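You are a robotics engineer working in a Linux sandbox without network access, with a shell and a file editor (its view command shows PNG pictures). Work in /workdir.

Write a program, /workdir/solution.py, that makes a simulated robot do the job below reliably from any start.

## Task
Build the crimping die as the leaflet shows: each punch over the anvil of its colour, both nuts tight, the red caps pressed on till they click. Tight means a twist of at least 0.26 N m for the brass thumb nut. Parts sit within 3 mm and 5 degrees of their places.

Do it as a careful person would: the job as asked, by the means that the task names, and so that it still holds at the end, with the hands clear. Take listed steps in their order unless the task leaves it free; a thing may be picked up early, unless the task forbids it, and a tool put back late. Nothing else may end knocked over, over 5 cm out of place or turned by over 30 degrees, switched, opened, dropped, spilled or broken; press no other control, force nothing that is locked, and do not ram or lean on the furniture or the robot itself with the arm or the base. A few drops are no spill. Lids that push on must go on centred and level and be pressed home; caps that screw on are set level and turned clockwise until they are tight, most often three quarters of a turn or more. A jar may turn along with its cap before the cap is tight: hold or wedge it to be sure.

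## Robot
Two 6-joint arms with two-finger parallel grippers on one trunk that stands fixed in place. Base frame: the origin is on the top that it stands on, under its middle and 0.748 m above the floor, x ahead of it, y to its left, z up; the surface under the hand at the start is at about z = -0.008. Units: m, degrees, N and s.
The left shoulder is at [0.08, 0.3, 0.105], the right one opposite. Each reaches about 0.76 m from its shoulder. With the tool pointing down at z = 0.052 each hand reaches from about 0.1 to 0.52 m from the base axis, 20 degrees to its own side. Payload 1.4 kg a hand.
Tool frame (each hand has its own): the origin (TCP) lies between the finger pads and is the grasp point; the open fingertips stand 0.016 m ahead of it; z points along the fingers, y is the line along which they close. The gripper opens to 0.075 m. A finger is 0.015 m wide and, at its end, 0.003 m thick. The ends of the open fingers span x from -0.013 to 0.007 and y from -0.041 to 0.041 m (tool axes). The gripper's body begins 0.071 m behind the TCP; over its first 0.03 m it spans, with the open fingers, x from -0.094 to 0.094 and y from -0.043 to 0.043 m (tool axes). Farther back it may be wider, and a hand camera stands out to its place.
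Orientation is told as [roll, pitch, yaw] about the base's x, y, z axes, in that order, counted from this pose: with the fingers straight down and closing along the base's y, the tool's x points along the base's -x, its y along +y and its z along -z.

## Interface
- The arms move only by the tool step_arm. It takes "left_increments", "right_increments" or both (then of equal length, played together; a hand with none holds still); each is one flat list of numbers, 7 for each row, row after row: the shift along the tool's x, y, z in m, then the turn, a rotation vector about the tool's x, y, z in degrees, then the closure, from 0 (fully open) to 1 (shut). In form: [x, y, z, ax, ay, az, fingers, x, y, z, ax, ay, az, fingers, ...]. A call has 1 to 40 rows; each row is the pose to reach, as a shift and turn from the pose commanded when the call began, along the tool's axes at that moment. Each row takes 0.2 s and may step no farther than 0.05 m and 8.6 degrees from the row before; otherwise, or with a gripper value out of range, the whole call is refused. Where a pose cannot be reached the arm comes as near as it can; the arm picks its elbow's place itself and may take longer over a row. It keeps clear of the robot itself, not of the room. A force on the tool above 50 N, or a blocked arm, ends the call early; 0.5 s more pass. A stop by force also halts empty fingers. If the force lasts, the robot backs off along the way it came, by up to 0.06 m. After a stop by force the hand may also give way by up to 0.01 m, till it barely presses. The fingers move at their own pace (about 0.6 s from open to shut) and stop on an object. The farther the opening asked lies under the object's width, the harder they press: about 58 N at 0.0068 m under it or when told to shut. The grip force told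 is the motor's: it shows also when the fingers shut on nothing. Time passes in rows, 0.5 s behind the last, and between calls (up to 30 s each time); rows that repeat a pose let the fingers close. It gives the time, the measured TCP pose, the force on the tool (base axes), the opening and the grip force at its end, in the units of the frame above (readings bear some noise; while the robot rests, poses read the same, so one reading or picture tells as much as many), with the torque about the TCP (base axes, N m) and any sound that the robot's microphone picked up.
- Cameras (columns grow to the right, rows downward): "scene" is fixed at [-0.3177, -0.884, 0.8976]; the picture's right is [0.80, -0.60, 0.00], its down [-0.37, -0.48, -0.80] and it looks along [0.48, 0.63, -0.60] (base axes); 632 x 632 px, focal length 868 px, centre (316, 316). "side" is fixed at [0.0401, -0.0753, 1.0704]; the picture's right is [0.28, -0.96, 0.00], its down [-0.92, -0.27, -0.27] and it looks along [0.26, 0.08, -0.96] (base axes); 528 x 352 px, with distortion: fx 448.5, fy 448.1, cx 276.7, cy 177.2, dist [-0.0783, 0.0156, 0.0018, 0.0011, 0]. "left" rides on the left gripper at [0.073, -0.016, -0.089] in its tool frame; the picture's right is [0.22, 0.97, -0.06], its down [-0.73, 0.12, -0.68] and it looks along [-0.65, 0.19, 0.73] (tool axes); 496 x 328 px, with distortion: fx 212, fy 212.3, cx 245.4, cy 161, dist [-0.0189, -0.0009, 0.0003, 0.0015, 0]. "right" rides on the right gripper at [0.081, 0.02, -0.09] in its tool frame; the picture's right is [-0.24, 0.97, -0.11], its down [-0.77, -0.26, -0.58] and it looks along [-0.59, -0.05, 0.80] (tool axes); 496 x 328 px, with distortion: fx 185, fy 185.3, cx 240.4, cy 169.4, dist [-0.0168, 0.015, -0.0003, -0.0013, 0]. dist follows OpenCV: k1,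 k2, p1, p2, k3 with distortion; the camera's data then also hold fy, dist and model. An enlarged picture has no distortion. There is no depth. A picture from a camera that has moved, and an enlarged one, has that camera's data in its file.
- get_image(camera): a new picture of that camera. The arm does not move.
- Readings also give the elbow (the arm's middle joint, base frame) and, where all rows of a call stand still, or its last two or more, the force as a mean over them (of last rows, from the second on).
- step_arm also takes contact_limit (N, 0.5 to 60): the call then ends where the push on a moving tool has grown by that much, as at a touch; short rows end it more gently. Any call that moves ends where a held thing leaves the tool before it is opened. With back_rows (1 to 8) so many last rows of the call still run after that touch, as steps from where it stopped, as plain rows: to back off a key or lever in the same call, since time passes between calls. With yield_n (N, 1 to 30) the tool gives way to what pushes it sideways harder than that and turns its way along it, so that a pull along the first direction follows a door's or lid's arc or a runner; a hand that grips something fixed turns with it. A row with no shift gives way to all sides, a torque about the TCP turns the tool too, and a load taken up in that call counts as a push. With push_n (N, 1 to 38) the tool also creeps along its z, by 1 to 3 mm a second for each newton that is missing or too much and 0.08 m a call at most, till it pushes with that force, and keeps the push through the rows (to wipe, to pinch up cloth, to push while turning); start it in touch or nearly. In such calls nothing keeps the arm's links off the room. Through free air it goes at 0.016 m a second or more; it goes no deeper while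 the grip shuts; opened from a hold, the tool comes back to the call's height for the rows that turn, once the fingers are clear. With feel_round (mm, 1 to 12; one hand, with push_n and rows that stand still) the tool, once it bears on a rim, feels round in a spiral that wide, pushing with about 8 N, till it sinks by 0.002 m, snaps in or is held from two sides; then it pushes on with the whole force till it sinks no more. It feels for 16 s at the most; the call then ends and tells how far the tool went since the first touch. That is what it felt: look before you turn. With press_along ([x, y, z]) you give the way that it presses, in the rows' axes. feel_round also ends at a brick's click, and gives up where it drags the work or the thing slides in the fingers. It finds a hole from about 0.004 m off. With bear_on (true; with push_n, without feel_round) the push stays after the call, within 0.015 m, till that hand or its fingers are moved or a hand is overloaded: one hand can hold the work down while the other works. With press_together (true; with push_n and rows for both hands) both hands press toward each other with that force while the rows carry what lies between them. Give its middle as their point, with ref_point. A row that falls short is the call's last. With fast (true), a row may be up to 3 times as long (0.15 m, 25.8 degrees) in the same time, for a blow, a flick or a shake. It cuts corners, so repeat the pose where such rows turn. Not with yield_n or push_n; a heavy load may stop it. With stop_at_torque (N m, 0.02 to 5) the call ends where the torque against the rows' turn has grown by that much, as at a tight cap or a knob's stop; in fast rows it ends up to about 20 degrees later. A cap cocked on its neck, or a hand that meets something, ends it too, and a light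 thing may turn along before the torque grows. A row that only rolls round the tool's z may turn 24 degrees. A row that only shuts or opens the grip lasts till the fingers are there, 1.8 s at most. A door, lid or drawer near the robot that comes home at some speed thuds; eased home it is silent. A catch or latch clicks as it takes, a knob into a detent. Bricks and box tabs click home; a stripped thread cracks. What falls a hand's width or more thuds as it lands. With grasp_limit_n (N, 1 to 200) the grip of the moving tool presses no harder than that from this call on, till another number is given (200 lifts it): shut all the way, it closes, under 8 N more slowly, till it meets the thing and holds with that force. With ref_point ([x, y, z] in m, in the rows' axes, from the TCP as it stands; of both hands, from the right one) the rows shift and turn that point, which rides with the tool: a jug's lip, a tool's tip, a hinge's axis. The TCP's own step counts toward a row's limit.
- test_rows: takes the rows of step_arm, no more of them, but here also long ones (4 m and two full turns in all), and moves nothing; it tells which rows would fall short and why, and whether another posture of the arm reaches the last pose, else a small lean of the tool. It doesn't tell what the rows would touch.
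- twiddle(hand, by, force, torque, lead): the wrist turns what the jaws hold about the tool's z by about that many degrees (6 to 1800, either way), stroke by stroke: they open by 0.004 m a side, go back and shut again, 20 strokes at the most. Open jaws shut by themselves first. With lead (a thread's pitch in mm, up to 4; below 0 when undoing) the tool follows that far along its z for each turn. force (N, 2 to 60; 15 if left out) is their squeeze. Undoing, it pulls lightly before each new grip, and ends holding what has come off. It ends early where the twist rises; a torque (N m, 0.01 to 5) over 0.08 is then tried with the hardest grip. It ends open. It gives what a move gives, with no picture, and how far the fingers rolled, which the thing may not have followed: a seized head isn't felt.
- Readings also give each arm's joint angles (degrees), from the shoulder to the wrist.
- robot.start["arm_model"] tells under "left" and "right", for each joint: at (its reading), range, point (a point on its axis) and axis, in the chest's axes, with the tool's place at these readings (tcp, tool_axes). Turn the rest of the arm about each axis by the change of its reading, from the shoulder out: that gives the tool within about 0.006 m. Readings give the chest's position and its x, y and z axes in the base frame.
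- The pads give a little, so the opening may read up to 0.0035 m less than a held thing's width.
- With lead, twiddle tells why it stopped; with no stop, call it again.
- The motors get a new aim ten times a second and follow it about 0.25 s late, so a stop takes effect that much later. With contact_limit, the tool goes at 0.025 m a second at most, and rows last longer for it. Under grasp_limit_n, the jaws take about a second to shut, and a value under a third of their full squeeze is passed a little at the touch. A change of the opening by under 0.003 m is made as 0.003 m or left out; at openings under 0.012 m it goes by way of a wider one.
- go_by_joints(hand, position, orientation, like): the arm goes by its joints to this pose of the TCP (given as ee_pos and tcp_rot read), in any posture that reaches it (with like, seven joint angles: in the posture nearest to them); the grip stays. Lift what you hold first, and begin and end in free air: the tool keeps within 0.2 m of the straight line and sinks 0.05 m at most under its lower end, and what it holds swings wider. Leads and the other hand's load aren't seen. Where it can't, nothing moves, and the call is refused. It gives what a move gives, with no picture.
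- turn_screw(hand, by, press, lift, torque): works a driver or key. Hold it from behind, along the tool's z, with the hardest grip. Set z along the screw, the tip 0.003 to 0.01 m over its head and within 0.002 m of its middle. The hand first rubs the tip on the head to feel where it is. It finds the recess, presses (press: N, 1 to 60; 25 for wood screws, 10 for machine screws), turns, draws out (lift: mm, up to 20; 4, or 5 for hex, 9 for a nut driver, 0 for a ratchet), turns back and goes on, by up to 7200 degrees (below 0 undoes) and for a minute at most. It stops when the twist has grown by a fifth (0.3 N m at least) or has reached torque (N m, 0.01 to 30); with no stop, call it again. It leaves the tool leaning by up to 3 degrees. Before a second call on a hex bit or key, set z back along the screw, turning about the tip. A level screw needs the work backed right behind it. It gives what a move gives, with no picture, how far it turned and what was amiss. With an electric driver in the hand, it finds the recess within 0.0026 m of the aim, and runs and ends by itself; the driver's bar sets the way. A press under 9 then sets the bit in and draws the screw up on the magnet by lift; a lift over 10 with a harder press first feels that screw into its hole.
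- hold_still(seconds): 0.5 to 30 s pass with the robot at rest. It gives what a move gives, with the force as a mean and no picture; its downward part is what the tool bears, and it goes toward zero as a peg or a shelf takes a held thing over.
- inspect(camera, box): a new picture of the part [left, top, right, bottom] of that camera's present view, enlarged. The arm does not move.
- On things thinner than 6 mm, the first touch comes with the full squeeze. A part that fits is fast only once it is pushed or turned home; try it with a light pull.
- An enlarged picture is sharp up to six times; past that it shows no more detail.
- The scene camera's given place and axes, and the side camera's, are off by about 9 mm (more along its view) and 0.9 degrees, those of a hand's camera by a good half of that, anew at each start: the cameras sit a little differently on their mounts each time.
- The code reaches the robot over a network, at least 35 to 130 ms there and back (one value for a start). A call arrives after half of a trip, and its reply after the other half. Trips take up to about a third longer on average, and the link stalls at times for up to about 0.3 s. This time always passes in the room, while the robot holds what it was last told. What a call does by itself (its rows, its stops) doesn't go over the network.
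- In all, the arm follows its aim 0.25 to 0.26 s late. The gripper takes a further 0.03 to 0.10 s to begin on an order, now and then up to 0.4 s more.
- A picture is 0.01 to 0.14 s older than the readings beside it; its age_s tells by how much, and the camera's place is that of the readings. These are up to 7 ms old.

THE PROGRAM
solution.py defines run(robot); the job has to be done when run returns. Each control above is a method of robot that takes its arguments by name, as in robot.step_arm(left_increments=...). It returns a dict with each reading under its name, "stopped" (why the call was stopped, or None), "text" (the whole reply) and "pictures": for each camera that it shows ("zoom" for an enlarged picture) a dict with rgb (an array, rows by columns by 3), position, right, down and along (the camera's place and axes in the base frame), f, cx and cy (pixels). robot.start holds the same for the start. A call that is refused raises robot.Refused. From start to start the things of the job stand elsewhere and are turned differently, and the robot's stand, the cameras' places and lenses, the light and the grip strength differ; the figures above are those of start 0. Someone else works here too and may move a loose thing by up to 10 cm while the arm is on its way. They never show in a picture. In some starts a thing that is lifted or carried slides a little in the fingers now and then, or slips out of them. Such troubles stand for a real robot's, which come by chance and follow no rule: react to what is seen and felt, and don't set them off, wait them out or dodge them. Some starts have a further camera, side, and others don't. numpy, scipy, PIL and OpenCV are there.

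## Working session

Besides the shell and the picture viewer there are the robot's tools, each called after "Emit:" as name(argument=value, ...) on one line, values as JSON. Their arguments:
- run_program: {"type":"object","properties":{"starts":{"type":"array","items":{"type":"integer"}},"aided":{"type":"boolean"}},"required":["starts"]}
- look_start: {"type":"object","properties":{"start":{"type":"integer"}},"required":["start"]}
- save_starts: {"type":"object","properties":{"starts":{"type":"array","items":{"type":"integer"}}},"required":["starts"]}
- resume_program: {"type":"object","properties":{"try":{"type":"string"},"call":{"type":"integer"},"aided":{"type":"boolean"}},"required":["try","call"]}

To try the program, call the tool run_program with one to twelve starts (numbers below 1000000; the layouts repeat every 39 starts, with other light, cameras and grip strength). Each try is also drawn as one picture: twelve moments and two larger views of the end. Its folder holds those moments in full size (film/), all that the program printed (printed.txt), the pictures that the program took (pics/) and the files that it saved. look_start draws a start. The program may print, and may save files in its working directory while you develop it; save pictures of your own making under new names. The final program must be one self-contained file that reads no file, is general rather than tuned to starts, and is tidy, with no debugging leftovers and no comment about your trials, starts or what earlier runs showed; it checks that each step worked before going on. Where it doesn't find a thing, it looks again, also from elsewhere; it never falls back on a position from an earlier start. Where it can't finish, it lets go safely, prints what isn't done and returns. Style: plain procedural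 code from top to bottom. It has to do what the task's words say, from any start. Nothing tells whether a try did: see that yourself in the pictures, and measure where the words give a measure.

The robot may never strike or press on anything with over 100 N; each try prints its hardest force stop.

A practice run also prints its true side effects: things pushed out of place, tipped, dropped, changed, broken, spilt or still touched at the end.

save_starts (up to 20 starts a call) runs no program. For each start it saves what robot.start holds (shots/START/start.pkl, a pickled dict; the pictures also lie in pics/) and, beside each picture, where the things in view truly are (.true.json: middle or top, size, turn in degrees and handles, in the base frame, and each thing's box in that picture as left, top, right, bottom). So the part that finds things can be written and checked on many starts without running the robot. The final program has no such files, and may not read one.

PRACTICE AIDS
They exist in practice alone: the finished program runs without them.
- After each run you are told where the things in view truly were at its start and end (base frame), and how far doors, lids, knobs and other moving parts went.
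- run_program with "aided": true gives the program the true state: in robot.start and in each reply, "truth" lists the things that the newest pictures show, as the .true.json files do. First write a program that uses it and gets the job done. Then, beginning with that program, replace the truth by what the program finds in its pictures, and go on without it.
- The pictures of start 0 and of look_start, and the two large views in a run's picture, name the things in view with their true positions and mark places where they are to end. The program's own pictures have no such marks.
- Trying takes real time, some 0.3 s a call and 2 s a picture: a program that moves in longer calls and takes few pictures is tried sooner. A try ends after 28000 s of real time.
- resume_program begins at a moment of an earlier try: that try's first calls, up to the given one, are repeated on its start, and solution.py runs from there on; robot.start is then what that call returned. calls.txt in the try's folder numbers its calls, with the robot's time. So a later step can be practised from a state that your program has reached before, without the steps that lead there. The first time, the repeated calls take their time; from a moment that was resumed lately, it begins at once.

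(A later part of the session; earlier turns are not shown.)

```bash
cd /workdir; cat src/a_geometry.py src/b_shapes.py
```

```text
"""Builds the crimping die.

The arms calibrate themselves on the die shoe, find the parts by fitting their
edges in the hand cameras' pictures, and set them in the leaflet's order.
Poses are 4 x 4 matrices in a world frame whose plane z = 0 is the bench top.
Shapes are drawn in millimetres; everything else is in metres and radians.
"""
import re
from functools import lru_cache
from types import SimpleNamespace

import cv2
import numpy as np
from numpy.linalg import inv, norm
from scipy.spatial import ConvexHull
from scipy.spatial.transform import Rotation

S = SimpleNamespace()


# ---------------------------------------------------------------- poses

def turn(axis, angle):
    angle = np.asarray(angle, float)
    i, j = (axis + 1) % 3, (axis + 2) % 3
    T = np.zeros(angle.shape + (4, 4))
    T[..., axis, axis] = T[..., 3, 3] = 1
    T[..., i, i] = T[..., j, j] = np.cos(angle)
    T[..., j, i] = np.sin(angle)
    T[..., i, j] = -np.sin(angle)
    return T


def shift(x=0.0, y=0.0, z=0.0):
    p = np.stack(np.broadcast_arrays(x, y, z), -1)
    T = np.tile(np.eye(4), p.shape[:-1] + (1, 1))
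    T[..., :3, 3] = p
    return T


def scaled(s):
    return np.diag([s, s, s, 1.0])


def vec(T):
    """A pose as its shift and rotation vector."""
    return np.concatenate([T[..., :3, 3], Rotation.from_matrix(T[..., :3, :3]).as_rotvec()], -1)


def unvec(v):
    v = np.array(v, float)
    T = shift(v[..., 0], v[..., 1], v[..., 2])
    T[..., :3, :3] = Rotation.from_rotvec(v[..., 3:]).as_matrix()
    return T


def flat(x, y, yaw=0.0):
    return shift(x, y) @ turn(2, yaw)


def yaw_of(T):
    return np.arctan2(T[1, 0] - T[0, 1], T[0, 0] + T[1, 1])


def tilt_of(T):
    return np.arctan2(norm(T[:2, 2]), T[2, 2])


def apply(T, p):
    return p @ np.swapaxes(T[..., :3, :3], -1, -2) + (T[:3, 3] if T.ndim == 2 else T[..., None, :3, 3])


def lever(T):
    """Turns a small shift and turn of the frame T, along its own axes, into those of its parent."""
    R, p = T[:3, :3], T[:3, 3]
    return np.block([[R, np.cross(p, R.T).T], [0 * R, R]])


def unit(v):
    return v / (norm(v, axis=-1, keepdims=True) + 1e-12)


# ---------------------------------------------------------------- the arms

SIDE = {"left": 1, "right": -1}
OTHER = {"left": "right", "right": "left"}
UPPER_ARM, FOREARM, WRIST, CRANK = 0.264, 0.25224, 0.074, np.radians(103.76)
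DOWN = np.diag([-1.0, 1, -1, 1])
TOOL = DOWN @ shift(0.044, 0, 0.1663)
JOINT_LOW = np.radians([-148, -88, 34, -88, -88, -118])
JOINT_HIGH = np.radians([148, 118, 175, 88, 88, 118])
STIFFNESS = np.array([80, 80, 80, 10, 10, 10.0])
SAG = np.radians([0, 1.15, 1.25, 5.0, 6.7, 0])
# How far an arm's foot (6), its joint zeros (5) and its camera (6) may be off.
ERROR_SPREAD = np.r_[0.012, 0.006, 0.006, np.radians([0.5, 0.7, 0.7, 0.7, 0.7, 4, 3, 3]),
                     0.004, 0.004, 0.006, np.radians([0.5, 0.5, 0.5])]


def foot(hand):
    return shift(0.06, 0.3 * SIDE[hand], 0.1051)


def nearer_hand(point):
    return "left" if point[1] > 0 else "right"


def links(hand, q):
    """Frames of shoulder, elbow, wrist and tool at joint angles q."""
    a = np.moveaxis(np.asarray(q), -1, 0)
    shoulder = foot(hand) @ turn(2, a[0]) @ shift(0.02)
    elbow = shoulder @ turn(1, a[1]) @ shift(z=UPPER_ARM)
    wrist = elbow @ turn(1, a[2] - CRANK) @ shift(FOREARM) @ turn(1, a[3] + CRANK - np.pi)
    tool = wrist @ shift(z=-WRIST) @ turn(0, a[4]) @ turn(2, a[5]) @ TOOL
    return shoulder, elbow, wrist, tool


def solve_arm(hand, T):
    """Joint angles for a tool pose as the robot reads it; out of range if it is too far."""
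    M = inv(foot(hand)) @ T @ inv(TOOL)
    swing = np.arctan2(M[..., 1, 3], M[..., 0, 3])
    M = turn(2, -swing) @ M
    pitch = np.arctan2(M[..., 0, 2], M[..., 2, 2])
    r = M[..., 0, 3] - 0.02 + WRIST * np.sin(pitch)
    z = M[..., 2, 3] + WRIST * np.cos(pitch)
    c = (UPPER_ARM ** 2 + r * r + z * z - FOREARM ** 2) / (2 * UPPER_ARM * np.hypot(r, z))
    lift = np.arctan2(r, z) - np.arccos(np.clip(c, -1, 1))
    bend = np.arctan2(UPPER_ARM * np.cos(lift) - z, r - UPPER_ARM * np.sin(lift)) + CRANK - lift
    bend = np.where(c > 0.99, -1, bend)
    return np.stack([swing, lift, bend, pitch + np.pi - lift - bend,
                     -np.arcsin(np.clip(M[..., 1, 2], -1, 1)),
                     np.arctan2(M[..., 1, 0], M[..., 1, 1])], -1)


def joint_room(q):
    """Degrees left to the nearest joint limit, or till the wrist nears the arm's own axis."""
    out = UPPER_ARM * np.sin(q[..., 1]) + FOREARM * np.cos(q[..., 1] + q[..., 2] - CRANK) - 0.04
    return np.degrees(np.minimum(np.minimum(q - JOINT_LOW, JOINT_HIGH - q).min(-1), out / UPPER_ARM))


def sag(q):
    """How far the joints give under the arm's weight, by each one's lever."""
    a = np.moveaxis(q, -1, 0)
    pitch = a[1] + a[2] + a[3] - np.pi
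    fore = FOREARM * np.cos(a[1] + a[2] - CRANK)
    return SAG * np.stack([0 * fore, UPPER_ARM * np.sin(a[1]) + fore, fore - WRIST * np.sin(pitch),
                           -(WRIST + 0.04 * np.cos(a[4])) * np.sin(pitch),
                           -0.04 * np.sin(a[4]) * np.cos(pitch), 0 * fore], -1)


def mount(hand, errors):
    return shift(z=0.006) @ foot(hand) @ unvec(errors[:6]) @ inv(foot(hand))


def true_links(hand, q, errors=None):
    errors = S.errors[hand] if errors is None else errors
    return mount(hand, errors) @ np.array(links(hand, q + np.r_[0, errors[6:11]] + sag(q)))


def true_tool(hand, q, errors=None):
    return true_links(hand, q, errors)[3]


def joints_for(hand, T):
    """The joint readings at which the tool truly stands at T."""
    errors = S.errors[hand]
    q = solve_arm(hand, inv(mount(hand, errors)) @ T) - np.r_[0, errors[6:11]]
    return q - sag(q - sag(q))


def lens(hand, errors=None):
    """The hand camera's pose in its tool's frame."""
    return S.bracket[hand] @ unvec((S.errors[hand] if errors is None else errors)[11:])


def read_tool(hand):
    T = shift(*S.reading[hand + "_ee_pos"])
    T[:3, :3] = Rotation.from_euler("xyz", S.reading[hand + "_tcp_rot"], degrees=True).as_matrix()
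    return T @ DOWN


def joints_now(hand):
    return solve_arm(hand, read_tool(hand))


def tool_now(hand):
    return true_tool(hand, joints_now(hand))


def joints_aimed(hand):
    return solve_arm(hand, S.aim[hand])


def tool_aimed(hand):
    return true_tool(hand, joints_aimed(hand))


def opening(hand):
    return S.reading[hand + "_width"]


def jacobian(hand, q):
    """How the tool shifts and turns, in the base's axes, with each joint."""
    T, moved = links(hand, q)[3], links(hand, q + 1e-5 * np.eye(6))[3]
    return np.c_[(moved - T)[:, :3, 3], vec(moved @ inv(T))[:, 3:]].T / 1e-5


# ---------------------------------------------------------------- shapes

def rect(hx, hy, z, x=0, y=0):
    return np.array([[x - hx, y - hy, z], [x + hx, y - hy, z], [x + hx, y + hy, z], [x - hx, y + hy, z]], float)


def ring(r, z, x=0, y=0):
    a = np.arange(32) * np.pi / 16
    return np.stack([x + 1.003 * r * np.cos(a), y + 1.003 * r * np.sin(a), np.full(32, float(z))], 1)


def box(hx, hy, z0, z1, x=0, y=0, ends=(1, 1)):
    return rect(hx, hy, z0, x, y), rect(hx, hy, z1, x, y), ends


def cone(r0, r1, z0, z1, x=0, y=0, ends=(1, 1)):
    return ring(r0, z0, x, y), ring(r1, z1, x, y), ends


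def post(r, z0, z1, chamfer, x=0, y=0):
    return [cone(r, r, z0, z1 - chamfer, x, y), cone(r, r - chamfer, z1 - chamfer, z1, x, y, (0, 1))]


def both(make):
    return make(-1) + make(1)


def shape(solids, rims=(), step=1.0, wire=0.0):
    """Edge samples, hull planes and collision blocks of convex solids with holes' rims.

    A solid is its lower and upper polygon and whether each shows as an edge.
    With wire, the rims are the middle lines of wire of that radius.
    """
    edges, hulls, blocks = [], [], []
    up = np.array([0, 0, 1.0])
    for low, high, ends in solids:
        low2, high2 = np.roll(low, -1, 0), np.roll(high, -1, 0)
        side = unit(np.cross(high2 - low, high - low2))
        corners, normals = np.vstack([low, high]) / 1000, np.vstack([side, up, -up])
        hulls.append(np.c_[normals, (corners @ normals.T).max(0)])
        half = np.ptp(corners, axis=0) / 2
        blocks.append((shift(*corners.min(0) + half), half, half[0] * (len(low) > 4)))
        for i in range(len(low)):
            edges += [(low[i], low2[i], side[i], -up, True, 0)] * ends[0]
            edges += [(high[i], high2[i], side[i], up, True, 0)] * ends[1]
            edges += [(low[i], high[i], side[i], side[i - 1], len(low) == 4, 0)]
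    for rim in rims:
        out = up if rim[0, 2] > 1 else -up
        edges += [(a, b, out, out, True, w) for w in sorted({wire, -wire}) for a, b in zip(rim, np.roll(rim, -1, 0))]
    a, b, n1, n2, sharp, thick = (np.array(column) for column in zip(*edges))
    count = np.maximum(1, np.round(norm(b - a, axis=1) / step)).astype(int)
    k = np.repeat(np.arange(len(count)), count)
    t = np.concatenate([(np.arange(n) + 0.5) / n for n in count])
    corners = [np.vstack(solid[:2]) / 1000 for solid in solids]
    lowest, highest = np.vstack(corners).min(0), np.vstack(corners).max(0)
    return SimpleNamespace(
        points=(a[k] + (b - a)[k] * t[:, None]) / 1000, steps=((b - a) / count[:, None])[k] / 1000,
        n1=n1[k], n2=n2[k], sharp=sharp[k], wire=thick[k] / 1000, hulls=hulls, blocks=blocks,
        corners=corners, rims=[rim / 1000 for rim in rims], middle=(lowest + highest) / 2,
        size=highest - lowest, radius=norm(np.vstack(corners) - (lowest + highest) / 2, axis=1).max())


def anvil(blade):
    return shape([(rect(6.5, 9.5, 0), rect(7.95, 10.97, 1.5), (1, 0)), box(7.95, 10.97, 1.5, 22.1),
                  (rect(7.95, 10.97, 22.1), rect(blade, 6.97, 28.15), (0, 1)), box(blade, 6.97, 28.15, 31.95, ends=(0, 1))])


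def punch(tip):
    return shape([(rect(tip, 5.5, 0.15), rect(4.93, 6.96, 8.1), (1, 0)), box(4.93, 6.96, 8.1, 30.45, ends=(0, 0)),
                  box(7.9, 10.85, 30.45, 40.85)])


PILLAR, POCKET, STUD, PIN, PIN_ROW = 68, 14, 36, 24, -34
PINS = both(lambda g: post(2.48, 20, 29, 1, g * PIN, PIN_ROW))
SHAPES = {
    "shoe": shape([box(89.7, 47.78, 0.35, 19.7)] + PINS + both(lambda g: post(7.97, 20, 100, 2, g * PILLAR)),
                  both(lambda g: [rect(8.9, 11.85, 19.7, g * POCKET)]), 2),
    "black anvil": anvil(1.45),
    "gold anvil": anvil(2.52),
    "guide": shape([box(31.95, 6.97, 0.4, 13.95)] + both(lambda g: [box(1.1, 6.95, 13.95, 17.9, g * x) for x in (9.5, 18.5)]),
                   both(lambda g: [ring(3.13, z, g * PIN) for z in (0.4, 13.95)])),
    "collar": shape([cone(13, 13, 0.45, 17.5)], [ring(8.55, 17.5)]),
    "spring": shape([cone(13.3, 13.3, 4, 28, ends=(0, 0))], [ring(11.15, 31.6), ring(11.15, 2.4)], wire=2.24),
    "plate": shape([box(83.83, 19.8, 0.35, 15.7)] + both(lambda g: post(2.95, 16, 42, 1, g * STUD)),
                   both(lambda g: [ring(8.7, 15.7, g * PILLAR), rect(5.6, 7.57, 15.7, g * POCKET)]), 1.5),
    "black punch": punch(2.9),
    "gold punch": punch(3.95),
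    "bridge": shape([box(45.9, 13.9, 12.1, 17.85), cone(4, 4, 18, 24, ends=(0, 0)), cone(9, 9, 24.2, 27.6)]
                    + both(lambda g: [box(9.9, 13.9, 0.3, 12.1, g * STUD, ends=(1, 0))]),
                    both(lambda g: [ring(3.65, 17.85, g * STUD)])),
    "nut": shape([cone(6.5, 6.5, 0, 6.5, ends=(1, 0)), cone(12.2, 12.2, 6.5, 17.6)], [ring(3.47, 17.6), ring(3.47, 0)]),
    "cap": shape(post(12, 0.35, 14, 2), [ring(8.3, 0.35)]),
    "block": shape([box(42, 26, 0, 38)], step=2),
}
SHAPES["spring"].blocks = [(shift(z=0.017), np.array([0.0134, 0.0134, 0.017]), 0.0134)]


ROUND = ("collar", "spring", "nut", "cap")


@lru_cache(maxsize=None)
def rests_of(kind):
    """The poses in which a thing can lie on the bench with its middle over the origin, upright first."""
    form, rests = SHAPES[kind], [np.eye(4)]
    faces = ConvexHull(np.vstack(form.corners)).equations
    downs = [(0, -1, 0)] + [(-1, 0, 0)] * (kind not in ROUND + ("plate", "bridge"))
    for down in [] if kind == "shoe" else downs + [(0, 0, 1)] * (kind not in ("collar", "spring") and "anvil" not in kind):
        face = faces[np.argmax(faces[:, :3] @ down / -(faces @ np.r_[form.middle, 1]))]
        axis = np.cross(face[:3], [0, 0, -1]) + [1e-6, 0, 0]
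        rest = shift(z=-face[3]) @ unvec(np.r_[0, 0, 0, unit(axis) * np.arccos(np.clip(-face[2], -1, 1))])
        rests.append(shift(*-apply(rest, form.middle)[:2]) @ rest)
    return rests


@lru_cache(maxsize=None)
def fingers(gap_mm):
    """The two fingers in the tool's frame; only their outlines show."""
    solids = []
    for g in (-1, 1):
        cuts = [rect((6.05 - back) / 2, (outer - inner) / 2, z, (6.05 + back) / 2, g * (gap_mm + outer + inner) / 2)
                for z, back, inner, outer in ((-59.2, -70.2, 3.7, 27.5), (-12, -29.7, 0.7, 7.7), (14.8, -5.9, -0.17, 2.9))]
        solids += [(cuts[0], cuts[1], (0, 0)), (cuts[1], cuts[2], (0, 1))]
    both_fingers = shape(solids)
    both_fingers.sharp[:] = False
    return both_fingers
```

```bash
cd /workdir; cat src/g_plan.py src/h_handle.py src/j_run.py
```

```text
# ---------------------------------------------------------------- choosing hand and grip

# For each kind: the height of the fingertips, and the ways across it as (turn in degrees, width).
GRIPS = {"black anvil": (11, [(0, 22), (90, 16)]), "gold anvil": (11, [(0, 22), (90, 16)]),
         "black punch": (32.5, [(0, 22), (90, 16)]), "gold punch": (32.5, [(0, 22), (90, 16)]),
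         "guide": (3, [(0, 14), (90, 64)]), "collar": (5, [(0, 26)]), "spring": (14, [(0, 27)]),
         "plate": (3, [(0, 40)]), "bridge": (5, [(0, 28)]), "nut": (4, [(0, 24)]), "cap": (3.5, [(0, 24)])}
SPARE_TO_TAKE, SPARE_TO_LEAVE, HOVER, LIFT = 0.013, 0.006, 0.012, 0.052


def grips_of(kind):
    """The ways to hold a part: the tool's pose in its frame, its width and a cost."""
    tips, ways = GRIPS[kind]
    grips = []
    for azimuth, width in ways:
        for lean in np.radians([-20, -10, 0, 7, 14, 21, 28, 35]):
            height = (tips * S.scale + 7 * np.cos(lean) + 7 * abs(np.sin(lean))) / 1000
            tool = shift(z=height) @ turn(2, np.radians(azimuth)) @ DOWN @ turn(1, -lean) @ shift(z=-0.009)
            grips.append(SimpleNamespace(tool=tool, width=width * S.scale / 1000,
                                         cost=(lean / 0.35) ** 2 + (width > 50) + 3 * (kind == "nut" and lean != 0)))
    return grips


def likenesses(kind):
    """The turns about its own axis that leave a part as it is."""
    n = 24 if kind in ROUND else 2
    return turn(2, np.arange(n) * 2 * np.pi / n)


def descent(hand, tools, rise):
    return joints_for(hand, shift(z=np.r_[0, 0.007, 0.015, np.linspace(0.015, rise, 4)[1:]])[:, None] @ tools)


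def hardship(hand, tools, rise, gap, blocks):
    """How awkward it is to come straight down by rise to each tool pose; infinite if it can't be done."""
    qs = descent(hand, tools, rise)
    room, cost = joint_room(qs).min(0), np.full(len(tools), np.inf)
    ok = room > 0.5
    for q in S.barred[hand]:
        ok &= (abs(qs - q).max(2) > 0.1).all(0)
    if ok.any():
        gaps = clearance(hand, qs[:, ok].reshape(-1, 6), blocks, min(gap, 0.075)).reshape(len(qs), -1)
        tight = (np.maximum(0.012 - gaps, 0) / 0.009) ** 2
        cost[ok] = np.where(gaps.min(0) > 0.001, tight.sum(0) + (np.maximum(7 - room[ok], 0) / 4) ** 2
                            + 0.1 * qs[0, ok, 5] ** 2, np.inf)
    return cost


def best_turn(hand, kind, pose, tool, rise, gap, blocks):
    """The likeness of a pose that is easiest to reach with the tool so placed on the part, and its cost."""
    poses = pose @ likenesses(kind)
    cost = hardship(hand, poses @ tool, rise, gap, blocks)
    return cost.min(), poses[cost.argmin()]


def plan_move(thing, start, goal, rise):
    """The cheapest hand and grip that take the thing at start and set it down at goal, or None."""
    for _ in range(6):
        plans = []
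        for hand in SIDE:
            blocks = obstacles(hand, [thing], parked=True)
            for grip in grips_of(thing.kind):
                take, first = best_turn(hand, thing.kind, start, grip.tool, LIFT, grip.width + SPARE_TO_TAKE, blocks)
                if take < np.inf:
                    leave, last = best_turn(hand, thing.kind, goal, grip.tool, rise, grip.width + SPARE_TO_LEAVE, blocks)
                    plans.append(SimpleNamespace(thing=thing, hand=hand, grip=grip, start=first, goal=last,
                                                 cost=take + leave + grip.cost))
        plan = min((plan for plan in plans if plan.cost < np.inf), key=lambda plan: plan.cost, default=None)
        if plan is None or all(admitted(plan.hand, descent(plan.hand, pose @ plan.grip.tool, by)[:, 0])
                               for pose, by in ((plan.start, LIFT), (plan.goal, rise))):
            return plan
    return None


def free_spots(thing, near):
    """Upright poses for the thing on the bare bench, the roomier and nearer ones first."""
    blocks = robot_blocks() + S.room + [block for other in S.things if other is not thing for block in blocks_of(other)]
    poses = np.vstack([flat(*S.spots.T[:2], yaw) for yaw in np.radians([0] if thing.kind in ROUND else [0, 45, 90, 135])])
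    points = SHAPES[thing.kind].points[::20]
    room = distance_to(blocks, apply(poses, points), np.zeros(len(points)), 0.045)
    order = np.argsort(norm(poses[:, :2, 3] - near, axis=1) - 5 * room + S.random.uniform(0, 0.06, len(poses)))
    return poses[order[room[order] > 0.015]]


def plan_stopover(thing, goal, rise):
    """A move to a place on the bench from where the thing can be brought to goal, or None."""
    for spot in free_spots(thing, [0.3, 0.25 * (thing.pose + goal)[1, 3]])[:25]:
        plan = plan_move(thing, thing.pose, spot, LIFT)
        if plan and plan_move(thing, spot, goal, rise):
            return plan
    return None


# ---------------------------------------------------------------- taking and setting down

def lead_now(hand):
    """How far the command stands off the tool, in the tool's frame."""
    return vec(inv(tool_now(hand)) @ tool_aimed(hand))


def close_in(hand, poses):
    """Goes through the tool poses one by one, correcting the command by the readings."""
    lead = 0.6 * lead_now(hand)
    for pose in poses:
        if not glide(hand, pose @ unvec(lead), 0.006):
            return False
        lead += 0.5 * vec(inv(tool_now(hand)) @ pose)
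    return True


def through(hand, poses, step=0.004):
    stops = [tool_aimed(hand), *poses]
    return follow(hand, np.vstack([tool_line(a, b, step) for a, b in zip(stops, stops[1:])]))


def take(plan):
    """Picks the thing up. False if it is not where it was, or does not stay in the fingers."""
    hand, thing, grip = plan.hand, plan.thing, plan.grip
    low = (SHAPES[thing.kind].size[2] - GRIPS[thing.kind][0] / 1000) * S.scale + HOVER
    thing.pose = plan.start
    S.closure[hand] = max(0.0, 1 - (grip.width + SPARE_TO_TAKE) / 0.075)
    if not (park(OTHER[hand]) and travel(hand, joints_for(hand, up(thing.pose @ grip.tool, LIFT)))):
        return False
    for doubt, heights in ((0.008, [min(low, 0.035)]), (0.003, [min(low, 0.035) - 0.007, 0.005, 0])):
        fit = look_at(hand, thing, doubt, lying(thing.rest, (5, 5, 1.2), (0.4, 0.4, 4)))
        if fit.quality < 0.55 or fit.shown < 0.7:
            return False
        thing.pose = on_bench(fit.pose, thing.rest)
        if not close_in(hand, up(fit.pose @ grip.tool, np.array(heights))):
            return False
    set_fingers(hand, grip.width + 0.004)
    set_fingers(hand, 0)
    if not grip.width - 0.005 < opening(hand) < grip.width + 0.002:
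        return False
    S.held[hand], S.grip[hand], S.in_hand[hand] = thing, grip, inv(tool_now(hand)) @ fit.pose
    measure_held(hand)
    return move_by(hand, LIFT, 0.009)


def holding(hand):
    return S.held[hand] is not None and opening(hand) > 0.003


def measure_held(hand):
    """Finds how the held part sits. The pads keep it centred and square, but it can slide and swivel between them."""
    tool = S.grip[hand].tool
    S.in_hand[hand] = unvec(vec(S.in_hand[hand] @ tool) * [1, 0, 1, 0, 1, 0]) @ inv(tool)
    arm = lever(shift(z=-0.01) @ S.in_hand[hand])
    for doubt, slide, swivel, enough in ((0.003, 1.5, 3, 0.55), (0.01, 6, 12, 0.45)):
        fit = look_at(hand, S.held[hand], doubt, arm.T @ within([slide, 0.2, slide], [0.5, swivel, 0.5]) @ arm)
        if fit.quality > enough and holding(hand):
            S.in_hand[hand] = inv(tool_now(hand)) @ fit.pose
            return True
    return False


def let_go(hand, rise):
    thing = S.held[hand]
    thing.pose, S.held[hand] = pose_of(thing), None
    set_fingers(hand, max(opening(hand), S.grip[hand].width - 0.001) + SPARE_TO_LEAVE + 0.001)
    return move_by(hand, rise, 0.01)


def set_down(hand, spots):
    """Stands the held part on the bench at the first of these poses that can be reached."""
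    thing, blocks = S.held[hand], obstacles(hand)
    for spot in spots:
        cost, goal = best_turn(hand, thing.kind, spot, inv(S.in_hand[hand]), LIFT, opening(hand) + SPARE_TO_LEAVE, blocks)
        if cost < np.inf and holding(hand) and travel(hand, joints_for(hand, up(goal, LIFT) @ inv(S.in_hand[hand]))):
            measure_held(hand)
            close_in(hand, up(goal, np.array([0.012, 0.004])) @ inv(S.in_hand[hand]))
            move_by(hand, -0.007, 0.003)
            let_go(hand, LIFT + 0.003)
            thing.pose = on_bench(thing.pose)
            return True
    return False


# ---------------------------------------------------------------- the job

def begin(robot):
    S.__dict__.clear()
    S.robot, S.reading, S.random = robot, robot.start, np.random.default_rng(0)
    S.errors = {hand: np.zeros(len(ERROR_SPREAD)) for hand in SIDE}
    S.cameras = robot.start["pictures"]
    S.bracket = {hand: inv(read_tool(hand)) @ camera_pose(S.cameras[hand]) for hand in SIDE}
    S.aim, S.grip, S.in_hand, S.closure, S.held = {}, {}, {}, dict.fromkeys(SIDE, 0.0), dict.fromkeys(SIDE)
    S.scale, S.things, S.barred, S.adrift = 1.0, [], {hand: [] for hand in SIDE}, set()
    S.shoe = SimpleNamespace(kind="shoe", rest=np.eye(4), pose=np.eye(4))
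    S.steps, S.done = leaflet_steps(), 0
    # Until the bench has been seen, the arms stay high over it, and higher still over its far side.
    S.litter_height, S.room = OVER_ALL, [upright_block(1.48, 0, 1, 2, 0.16), upright_block(1.54, 0, 1, 2, 0.3)]
    for hand in SIDE:
        take_aim(hand)
        play(hand, links(hand, joint_line(hand, joints_aimed(hand), folded(0)))[3])


def free_hand(hand):
    """Sets down what the hand holds, opens it and lifts it off the bench."""
    thing = S.held[hand]
    if holding(hand) and not set_down(hand, free_spots(thing, tool_now(hand)[:2, 3])[:60]) and holding(hand):
        lowest = corners_of(thing)[:, 2].min()
        glide(hand, up(tool_aimed(hand), -lowest), 0.005, contact_limit=6)
    if S.held[hand]:
        let_go(hand, LIFT)
    set_fingers(hand, max(opening(hand) + SPARE_TO_LEAVE, 0.03))
    if tool_aimed(hand)[2, 3] < 0.065:
        move_by(hand, 0.07 - tool_aimed(hand)[2, 3], 0.01)


def set_part(job):
    """Fetches a part of this step's kind and sets it on its seat."""
    for _ in range(8):
        loose = [thing for thing in S.things if thing.kind == job.kind and not any(thing is j.thing for j in S.steps)]
        if not loose:
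            return False
        plans = [plan_move(thing, thing.pose, seat_of(job), job.rise) for thing in loose if upright(thing)]
        direct = min(filter(None, plans), key=lambda plan: plan.cost, default=None)
        plan = direct or (upright(loose[0]) and plan_stopover(loose[0], seat_of(job), job.rise))
        if not plan:
            search(loose[0])
            continue
        if take(plan):
            if direct and insert(plan.hand, job) and seated(plan.hand, job, plan.thing):
                job.thing = plan.thing
                return True
            if not direct and set_down(plan.hand, [plan.goal]):
                continue
        S.barred[plan.hand].append(joints_for(plan.hand, plan.start @ plan.grip.tool))
        free_hand(plan.hand)
        search(plan.thing)
    return False


def build():
    """Takes the leaflet's steps in their order, as far as they succeed."""
    for job in S.steps[S.done:]:
        if not set_part(job) or job.kind == "nut" and not any(tighten(job) for _ in range(4)):
            return
        S.done += 1


def run(robot):
    try:
        begin(robot)
        if survey():
            S.steps, S.litter_height = leaflet_steps(), OVER_PARTS
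            build()
    except robot.Refused as refusal:
        print("The robot refused a move:", refusal)
    for hand in SIDE:
        free_hand(hand)
        park(hand)
    left = [job.kind for job in S.steps[S.done:]]
    print("Not done: " + ", ".join(left) if left else "The die is built.")
```

```bash
cd /workdir; cat src/c_vision.py src/d_motion.py
```

```text
# ---------------------------------------------------------------- pictures and edge fitting

def camera_pose(data):
    T = shift(*data["position"])
    T[:3, :3] = Rotation.from_matrix(np.array([data["right"], data["down"], data["along"]]).T).as_matrix()
    return T


def take_picture(hand, window):
    """An undistorted picture of a window of the hand camera, with the arm's readings."""
    data = S.robot.inspect(camera=hand, box=[int(round(v)) for v in window])["pictures"]["zoom"]
    return SimpleNamespace(hand=hand, q=joints_now(hand), gap=opening(hand), rgb=data["rgb"], f=data["f"],
                           centre=np.array([data["cx"], data["cy"]]) - 0.5,
                           size=np.array(data["rgb"].shape[1::-1]), maps={})


def picture_of(hand, points, margin):
    """A picture just wide enough for these points and a margin, or None if they are out of view."""
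    data = S.cameras[hand]
    size = np.array(data["rgb"].shape[1::-1])
    P = apply(inv(tool_now(hand) @ lens(hand)), points)
    depth = np.maximum(P[:, 2:], 0.02)
    u, pad = P[:, :2] / depth * data["f"] + [data["cx"], data["cy"]], margin / depth * data["f"]
    low, high = np.maximum((u - pad).min(0), 0), np.minimum((u + pad).max(0), size)
    if (high - low < 12).any():
        return None
    half = size * np.clip(((high - low) / size).max(), 1 / 6, 1) / 2
    middle = np.clip((low + high) / 2, half, size - half)
    return take_picture(hand, np.r_[middle - half, middle + half])


def eye(pic):
    return true_tool(pic.hand, pic.q) @ lens(pic.hand)


def project(pic, P):
    return P[..., :2] / np.maximum(P[..., 2:], 1e-3) * pic.f + pic.centre


def on_plane(pic, u, z):
    """Where the rays of pixels u meet the level plane at height z."""
    C = eye(pic)
    rays = np.concatenate([(u - pic.centre) / pic.f, np.ones_like(u[..., :1])], -1) @ C[:3, :3].T
    return C[:3, 3] + rays * ((z - C[2, 3]) / np.minimum(rays[..., 2:], -1e-3))


def inside(pic, u, border=3):
    return ((u > border) & (u < pic.size - 1 - border)).all(-1)


def sample(image, u):
    u = u.astype(np.float32)
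    return cv2.remap(image, u[..., 0], u[..., 1], cv2.INTER_LINEAR, borderMode=cv2.BORDER_REPLICATE)


def log_image(pic):
    if "log" not in pic.maps:
        pic.maps["log"] = np.log(cv2.GaussianBlur(pic.rgb.astype(np.float32), (0, 0), 0.7) + 40)
    return pic.maps["log"]


def edge_maps(pic, level):
    """How clearly an edge of each of twelve directions runs through each pixel."""
    if level not in pic.maps:
        image = log_image(pic)
        for _ in range(level):
            image = cv2.pyrDown(image)
        gx, gy = cv2.Sobel(image, -1, 1, 0) / 8, cv2.Sobel(image, -1, 0, 1) / 8
        xx, xy, yy = (gx * gx).sum(2), (gx * gy).sum(2), (gy * gy).sum(2)
        angles = np.arange(12, dtype=np.float32) * np.float32(np.pi / 12)
        g = [np.sqrt(abs(xx * c * c + 2 * xy * c * s + yy * s * s)) for c, s in zip(np.cos(angles), np.sin(angles))]
        maps = [np.maximum(g[i] - 1.5 * g[i - 6] - 0.004, 0) / (g[i] + 0.04) for i in range(12)]
        pic.maps[level] = np.array([np.pad(cv2.GaussianBlur(m, (0, 0), 0.6), 1) * 255 for m in maps], np.uint8)
    return pic.maps[level]


def hidden(hulls, viewpoint, points, grow):
    """Which points lie behind or in any of the convex hulls."""
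    result = np.zeros(len(points), bool)
    for hull in hulls:
        rate = (points - viewpoint) @ hull[:, :3].T
        entering = rate < 0
        t = (hull[:, 3] + grow - hull[:, :3] @ viewpoint) / np.where(entering, rate - 1e-12, rate + 1e-12)
        result |= np.where(entering, t, 0).max(1, initial=0) < np.where(entering, 1, t).min(1, initial=1)
    return result


def edge_points(form, T, idx):
    p = form.points[idx]
    if form.wire.any():
        p = p + form.wire[idx, None] * unit(np.cross(form.steps[idx], p - inv(T)[:3, 3]))
    return p


def visible(form, T, screens=()):
    """The edge samples that show, for a shape at T in the camera's frame."""
    viewpoint = inv(T)[:3, 3]
    v = unit(viewpoint - form.points)
    a, b = (v * form.n1).sum(1), (v * form.n2).sum(1)
    idx = np.flatnonzero(np.where(form.sharp, np.maximum(a, b) > 0.03, a * b < 0))
    idx = idx[~hidden(form.hulls, viewpoint, edge_points(form, T, idx), -1e-4)]
    for other, place, grow in screens:
        idx = idx[~hidden(other.hulls, inv(place)[:3, 3], apply(inv(place) @ T, edge_points(form, T, idx)), grow)]
    return idx


def finger_screen(pic, grow=0.0008):
    return fingers(round(pic.gap * 2000) / 2), inv(lens(pic.hand)), grow


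def outline(pic, form, T, idx):
    """Edge samples in space and in the picture, with their normals and lengths there."""
    P = apply(T, edge_points(form, T, idx))
    u = project(pic, P)
    along = project(pic, P + form.steps[idx] @ T[:3, :3].T) - u
    return P, u, unit(along)[:, ::-1] * [1, -1], norm(along, axis=1)


def slide_search(pic, form, T, reach, level, screens=()):
    """Slides the shape over the picture by up to reach pixels; gives the best score and pose."""
    maps, k = edge_maps(pic, level), 2 ** level
    steps = np.arange(-int(reach / k + 1), int(reach / k + 1) + 1)
    idx = visible(form, T, screens)
    if len(idx) < 12:
        return 0.0, T
    P, u, normal, length = outline(pic, form, T, idx[::len(idx) // 250 + 1])
    weight = length * P[:, 2] ** 2 / norm(P, axis=1)
    direction = np.round(np.arctan2(normal[:, 1], normal[:, 0]) * 12 / np.pi).astype(int) % 12
    cell = np.round(u / k).astype(int) + 1
    x = np.clip(cell[:, :1] + steps, 0, maps.shape[2] - 1)
    y = np.clip(cell[:, 1:] + steps, 0, maps.shape[1] - 1)
    scores = np.tensordot((weight / weight.sum() / 255).astype(np.float32),
                          maps[direction[:, None, None], y[:, :, None], x[:, None, :]], 1)
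    row, column = np.unravel_index(scores.argmax(), scores.shape)
    middle = P.mean(0)
    moved = middle + np.array([steps[column], steps[row], 0]) * k / pic.f * middle[2]
    return float(scores[row, column]), unvec(np.r_[0, 0, 0, np.cross(unit(middle), unit(moved))]) @ T


def edge_offsets(pic, u, normal, reach):
    """How far along each normal the likeliest edge lies, and how much it counts."""
    s = np.arange(-np.ceil(reach) - 2, np.ceil(reach) + 3)
    profile = sample(log_image(pic), u[:, None] + normal[:, None] * s[:, None])
    slope = norm(np.exp(profile[:, 2:]) - np.exp(profile[:, :-2]), axis=2)
    a, b, c = slope[:, :-2], slope[:, 1:-1], slope[:, 2:]
    contrast = norm(profile[:, 3:-1] - profile[:, 1:-3], axis=2) / 2 * ((b >= a) & (b > c))
    best = np.arange(len(u)), (contrast / (contrast + 0.08) * np.exp(-(s[2:-2] / reach) ** 2)).argmax(1)
    offset = s[2:-2][best[1]] + np.clip((a - c)[best] / np.minimum(2 * (a - 2 * b + c)[best], -1e-6), -0.5, 0.5)
    weight = contrast[best] ** 2 / (contrast[best] ** 2 + 0.025 ** 2)
    return offset, weight * inside(pic, u + normal * offset[:, None])


def within(millimetres, degrees):
    """A prior on a pose: how far it may shift along and turn about each of its own axes."""
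    return np.diag(np.r_[np.full(3, 0.001) * millimetres, np.full(3, np.pi / 180) * degrees] ** -2)


def fit_edges(pic, form, T, reach, screens=(), prior=within(20, 12), expected=None):
    """Draws the shape onto the picture's edges. Gives its pose, how well that is
    pinned down (info) and the share of its edges that were found (quality)."""
    start = T if expected is None else expected
    for n, r in enumerate([r for r in reach * 0.75 ** np.arange(12) if r > 2.5] + [2.5] * 3):
        if n % 2 == 0:
            idx = visible(form, T, screens)
        P, u, normal, length = outline(pic, form, T, idx)
        length = np.minimum(length / 8, 1) * inside(pic, u)
        if np.count_nonzero(length) < 12:
            return SimpleNamespace(T=start, info=prior, quality=0.0, shown=0.0)
        offset, weight = edge_offsets(pic, u, normal, r)
        G = np.c_[normal, -(normal * P[:, :2]).sum(1) / P[:, 2]] * pic.f / P[:, 2:] @ T[:3, :3]
        J, drift, step = np.c_[G, np.cross(form.points[idx], G)], vec(inv(start) @ T), np.zeros(6)
        for _ in range(4):
            w = length * weight / (1 + ((offset - J @ step) / (0.35 * r)) ** 2) ** 2
            info = (J.T * w) @ J + prior
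            step = np.linalg.solve(info, (J.T * w) @ offset - prior @ drift)
        T = T @ unvec(step)
    found = (length * weight * (abs(offset - J @ step) < 1.2)).sum()
    return SimpleNamespace(T=T, info=info, quality=found / length.sum(),
                           shown=np.count_nonzero(length) / max(len(visible(form, T)), 1))


def pose_of(thing):
    for hand in SIDE:
        if S.held[hand] is thing:
            return tool_now(hand) @ S.in_hand[hand]
    return thing.pose


def corners_of(thing):
    return apply(pose_of(thing), np.vstack(SHAPES[thing.kind].corners) * S.scale)


def middle_of(thing):
    return apply(pose_of(thing), SHAPES[thing.kind].middle * S.scale)


def screens_for(pic, thing):
    """The fingers and those other things that may stand before this one."""
    view = inv(eye(pic))
    target, screens = apply(view, middle_of(thing)), [finger_screen(pic)]
    for other in S.things:
        at = apply(view, middle_of(other))
        span = SHAPES[other.kind].radius / norm(at) + SHAPES[thing.kind].radius / norm(target)
        if other is not thing and norm(unit(at) - unit(target)) < span:
            screens.append((SHAPES[other.kind], view @ pose_of(other) @ scaled(S.scale), 0.0006))
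    return screens


def fit_thing(pic, thing, doubt, prior):
    """Fits a thing within doubt of where it is believed to be; the fit gets its pose in the world."""
    form, screens = SHAPES[thing.kind], screens_for(pic, thing)
    expected = inv(eye(pic)) @ pose_of(thing) @ scaled(S.scale)
    per_metre = pic.f / norm(apply(expected, form.middle))
    level = int(np.clip(np.log2(per_metre * 0.0008), 0, 3))
    T = slide_search(pic, form, expected, doubt * per_metre, level, screens)[1] if doubt else expected
    fit = fit_edges(pic, form, T, 4 + 0.0008 * per_metre, screens, prior, expected)
    fit.pose, fit.pic = eye(pic) @ fit.T @ scaled(1 / S.scale), pic
    return fit


def look_at(hand, thing, doubt, prior):
    pic = picture_of(hand, corners_of(thing), doubt + 0.003)
    if pic is None:
        return SimpleNamespace(quality=0.0, shown=0.0)
    return fit_thing(pic, thing, doubt, prior)


# ---------------------------------------------------------------- keeping clear

PARKED = 0.8
OVER_PARTS, OVER_ALL = 0.036, 0.11


def upright_block(x, y, hx, hy, height, rounding=0.0):
    return shift(x, y, height / 2), np.array([hx, hy, height / 2]), rounding


def robot_blocks():
    """The robot's mast and the feet of its arms, as (pose, half size, rounding)."""
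    blocks = [upright_block(0, 0, 0.062, 0.062, 0.065, 0.062), upright_block(0, 0, 0.05, 0.05, 0.12, 0.05),
              (shift(-0.11, 0, 0.39) @ turn(1, -0.36), np.array([0.034, 0.034, 0.32]), 0.034)]
    for hand in SIDE:
        x, y = (mount(hand, S.errors[hand]) @ foot(hand))[:2, 3]
        blocks += [upright_block(x, y, 0.046, 0.101, 0.01), upright_block(x, y, 0.042, 0.102, 0.072, 0.01),
                   (shift(x, y, 0.112), np.array([0.068, 0.068, 0.04]), 0.068)]
    return blocks


def blocks_of(thing):
    return [(thing.pose @ shift(*T[:3, 3] * (S.scale - 1)) @ T, half * S.scale, rounding * S.scale)
            for T, half, rounding in SHAPES[thing.kind].blocks]


def obstacles(hand, but=(), parked=False):
    """All that this hand has to keep clear of, with the other arm as it stands or parked."""
    blocks = robot_blocks() + S.room
    for thing in S.things:
        if not any(thing is other for other in (*but, *S.held.values())):
            blocks += blocks_of(thing)
    other = OTHER[hand]
    q = folded(SIDE[other] * PARKED) if parked else joints_aimed(other)
    centres, radii = arm_balls(other, q[None], opening(other))
    blocks += [(shift(*c), np.full(3, r + 0.015), r + 0.015) for c, r in zip(centres[0], radii) if r > 0.017]
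    return blocks + [(true_tool(other, q) @ shift(-0.04, 0, -0.035), np.array([0.07, 0.08, 0.07]), 0.03)]


@lru_cache(maxsize=None)
def gripper_balls(gap_mm):
    """Balls (x, y, z, radius) that cover the fingers and the gripper's body."""
    balls = []
    for z in (15.5, 11, 6, 0, -6, -12, -20, -28, -38, -48, -58):
        back, thick = np.interp(z, [-58, -44, 16], [-94, -61, -5]), np.interp(z, [-58, -12, 16], [25, 7.5, 3])
        for x in np.linspace(6.5, back, int((6.5 - back) / (7 if z > -15 else 12)) + 2):
            balls += [(x, g * (gap_mm / 2 + y), z, 0) for g in (-1, 1) for y in (0, thick)]
    balls += [(x, y, -77, 15) for x in np.linspace(-82, -5, 6) for y in np.linspace(-32, 32, 5)]
    balls += [(-44, 0, z, 33) for z in (-108, -138, -166)] + [(-78, 0, -102, 16)]
    return np.array(balls) / 1000


def arm_balls(hand, qs, gap):
    """Centres and radii of the balls that cover an arm, for each of the postures qs."""
    shoulder, elbow, wrist, tool = true_links(hand, qs)
    camera = apply(lens(hand), np.array([0, 0, -0.013]))
    balls = np.vstack([gripper_balls(round(gap * 1000)), np.r_[camera, 0.019],
                       np.linspace([0, 0, -0.115, 0.009], np.r_[camera, 0.009], 6)])
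    parts, radii = [apply(tool, balls[:, :3])], [balls[:, 3]]
    parts.append(apply(wrist, np.array([[0, 0, 0], [0.06, 0, -WRIST]])))
    radii.append([0.048, 0.043])
    for a, b, shares in ((wrist, elbow, (0.2, 0.4, 0.6, 0.8, 1)), (shoulder, elbow, (0.75, 0.52, 0.3))):
        parts.append(np.stack([a[:, :3, 3] + t * (b - a)[:, :3, 3] for t in shares], 1))
        radii.append([0.05] * len(shares))
    return np.concatenate(parts, 1), np.concatenate(radii)


def distance_to(blocks, points, radii, most=0.03):
    """For each row of points, the least gap between its balls and the blocks, up to most."""
    gaps = np.full(len(points), most)
    low, high = (points - radii[:, None]).min(1) - most, (points + radii[:, None]).max(1) + most
    for T, half, rounding in blocks:
        span = abs(T[:3, :3]) @ half
        near = np.flatnonzero(((low < T[:3, 3] + span) & (high > T[:3, 3] - span)).all(1))
        if len(near):
            d = abs((points[near] - T[:3, 3]) @ T[:3, :3]) - half + [rounding, rounding, 0]
            across = np.hypot(np.maximum(d[..., 0], 0), np.maximum(d[..., 1], 0)) - rounding
            across += np.minimum(np.maximum(d[..., 0], d[..., 1]), 0)
            gap = np.hypot(np.maximum(across, 0), np.maximum(d[..., 2], 0))
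            gap += np.minimum(np.maximum(across, d[..., 2]), 0)
            gaps[near] = np.minimum(gaps[near], (gap - radii).min(1))
    return gaps


def clearance(hand, qs, blocks, gap, load=None):
    """The least gap between the arm, with the points of its load, and the blocks, the bench or its own upper arm."""
    points, radii = arm_balls(hand, qs, gap)
    to_itself = norm(points[:, -48:-10, None] - points[:, None, -4:], axis=3).min(2) - radii[-48:-10] - 0.042
    points, radii = points[:, :-3], radii[:-3]
    if load is not None:
        points = np.concatenate([points, apply(true_tool(hand, qs), load)], 1)
        radii = np.r_[radii, np.zeros(len(load))]
    return np.min([distance_to(blocks, points, radii), (points[..., 2] - radii).min(1), to_itself.min(1)], 0)


def admitted(hand, qs):
    """Whether the robot's own guard lets the arm take these postures. Those it doesn't are barred from plans."""
    points, radii = arm_balls(hand, qs, 0.075)
    if distance_to(robot_blocks(), points[:, :-3], radii[:-3]).min() >= 0.03 or not park(OTHER[hand]):
        return True
    rows = rows_to(hand, links(hand, np.vstack([np.linspace(joints_aimed(hand), qs[0], 8), qs]))[3])
    text = S.robot.test_rows(**{hand + "_increments": rows.ravel().tolist()})["text"]
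    short = [int(row) - 9 for row in re.findall(r"\d+", text.split("(")[0]) if int(row) > 8]
    S.barred[hand] += list(qs[short])
    return not short


def load_of(hand):
    """Points of the held part in the tool's frame."""
    thing = S.held[hand]
    return None if thing is None else apply(S.in_hand[hand], SHAPES[thing.kind].points[::6] * S.scale)


# ---------------------------------------------------------------- moving

def rows_to(hand, aims):
    rows = vec(inv(S.aim[hand]) @ aims)
    return np.c_[rows[:, :3], np.degrees(rows[:, 3:]), np.full(len(rows), S.closure[hand])]


def play(hand, aims, **options):
    """Moves through tool poses as the robot reads them. False if the robot stopped on the way."""
    aims = np.array(aims)
    while len(aims):
        rows = rows_to(hand, aims[:40])
        n = int(np.argmax(np.r_[norm(rows[:, 3:6], axis=1) > 150, True]))
        S.reading = S.robot.step_arm(**{hand + "_increments": rows[:n].ravel().tolist()}, **options)
        S.aim[hand], aims = aims[n - 1], aims[n:]
        if S.reading["stopped"] or "out of reach" in S.reading["text"]:
            take_aim(hand)
            return False
    return True


def take_aim(hand):
    """Makes the pose where the tool stands the commanded one."""
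    S.aim[hand] = read_tool(hand)
    try:
        S.reading = S.robot.go_by_joints(hand=hand, position=list(S.reading[hand + "_ee_pos"]),
                                         orientation=list(S.reading[hand + "_tcp_rot"]))
        S.adrift.discard(hand)
    except S.robot.Refused:
        S.adrift.add(hand)


def joint_line(hand, q0, q1, step=0.04, angle=7.5):
    """Postures from q0 to q1, no more than a row's shift and turn apart."""
    fine = links(hand, np.linspace(q0, q1, 21))[3]
    rate = vec(inv(fine[:-1]) @ fine[1:]) * 20
    n = int(max(norm(rate[:, :3], axis=1).max() / step, np.degrees(norm(rate[:, 3:], axis=1).max()) / angle)) + 1
    return np.linspace(q0, q1, n + 1)[1:]


def tool_line(A, B, step, angle=6.0):
    """Tool poses on the straight way from A to B."""
    way = vec(inv(A) @ B)
    n = int(max(norm(way[:3]) / step, np.degrees(norm(way[3:])) / angle)) + 1
    return A @ unvec(np.linspace(0, 1, n + 1)[1:, None] * way)


def follow(hand, poses, **options):
    """Moves the true tool through these poses."""
    qs = joints_for(hand, np.array(poses))
    if joint_room(qs).min() < -3:
        return False
    return play(hand, links(hand, np.clip(qs, JOINT_LOW, JOINT_HIGH))[3], **options)


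def glide(hand, T, step=0.012, **options):
    return follow(hand, tool_line(tool_aimed(hand), T, step), **options)


def up(T, by):
    return shift(z=by) @ T


def move_by(hand, dz, step=0.006):
    return glide(hand, up(tool_aimed(hand), dz), step)


def set_fingers(hand, gap):
    S.closure[hand] = float(np.clip(1 - gap / 0.075, 0, 1))
    return play(hand, [S.aim[hand]] * 2)


def raised(hand, q, by):
    """The posture that has the tool higher, leaning outward as far as that needs."""
    higher = joints_for(hand, shift(z=by) @ true_tool(hand, q))
    if higher[2] < JOINT_LOW[2]:
        higher = q - [0, by / 0.45, 0, 0, 0, 0]
    return np.clip(higher, JOINT_LOW + 0.02, JOINT_HIGH - 0.02)


def folded(swing, roll=0.0):
    return np.r_[swing, np.radians([-22, 92, 76, 0]), roll]


def find_way(hand, q0, q1, blocks):
    """Postures that lead from q0 to q1 clear of everything, or None. Ways are grown from both ends till two meet."""
    gap, load = max(opening(hand), 0.075 * (1 - S.closure[hand])), load_of(hand)
    ends = np.array([q0, q1])
    room_at_ends = clearance(hand, ends, blocks, gap, load)

    def free(a, b):
        fine = joint_line(hand, a, b, 0.01, 3)
        from_ends = norm(fine[:, None] - ends, axis=2) * 0.04
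        wanted = np.minimum(0.014, (room_at_ends + from_ends).min(1) - 0.001)
        return all((clearance(hand, fine[part], blocks, gap, load) >= wanted[part]).all()
                   for part in (np.s_[::-6], np.s_[:]))

    def length(stops):
        return sum(len(joint_line(hand, a, b, 0.01, 3)) + 1 for a, b in zip(stops, stops[1:]))

    trees, tried = [[[q0]], [[q1]]], set()
    for n in range(-1, 40):
        for tree, q in zip(trees, ends) if n >= 0 else ():
            way = tree[-1] if n < 6 else tree[S.random.integers(len(tree))]
            if n < 6:
                new = ([raised(hand, q, by) for by in (0.025, 0.05, 0.09, 0.14)] + [folded(q[0], q[5]), folded(0)])[n]
            else:
                new = way[-1] + S.random.normal(0, 0.5, 6) * S.random.uniform(0.1, 1) * [1, 0.6, 0.6, 0.6, 0.3, 1]
            if joint_room(new) > 0 and free(way[-1], new):
                tree.append([q, new] if free(q, new) else way + [new])
        routes = {(i, j): a + b[::-1] for i, a in enumerate(trees[0]) for j, b in enumerate(trees[1])}
        for i, j in sorted(set(routes) - tried, key=lambda key: length(routes[key]))[:12]:
            stops = routes[i, j]
            if free(trees[0][i][-1], trees[1][j][-1]):
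                return np.vstack([joint_line(hand, a, b) for a, b in zip(stops, stops[1:])])
        tried = set(routes)
    return None


def travel(hand, q):
    """Goes to the posture q round whatever is in the way, and over all that may lie about on the bench."""
    way = find_way(hand, joints_aimed(hand), q, obstacles(hand) + [upright_block(0, 0, 2, 2, S.litter_height)])
    if way is None:
        return False
    last = way[-2] if len(way) > 1 else joints_aimed(hand)
    arrived = play(hand, links(hand, np.vstack([way[:-1], q + 0.3 * (last - q), q]))[3])
    if arrived and hand in S.adrift:
        take_aim(hand)
        return play(hand, links(hand, joint_line(hand, joints_aimed(hand), q))[3])
    return arrived


def park(hand):
    """Folds the arm out of the other's way."""
    q = folded(SIDE[hand] * PARKED)
    return abs(joints_aimed(hand) - q).max() < 0.01 or any(travel(hand, q) for _ in range(3))
```

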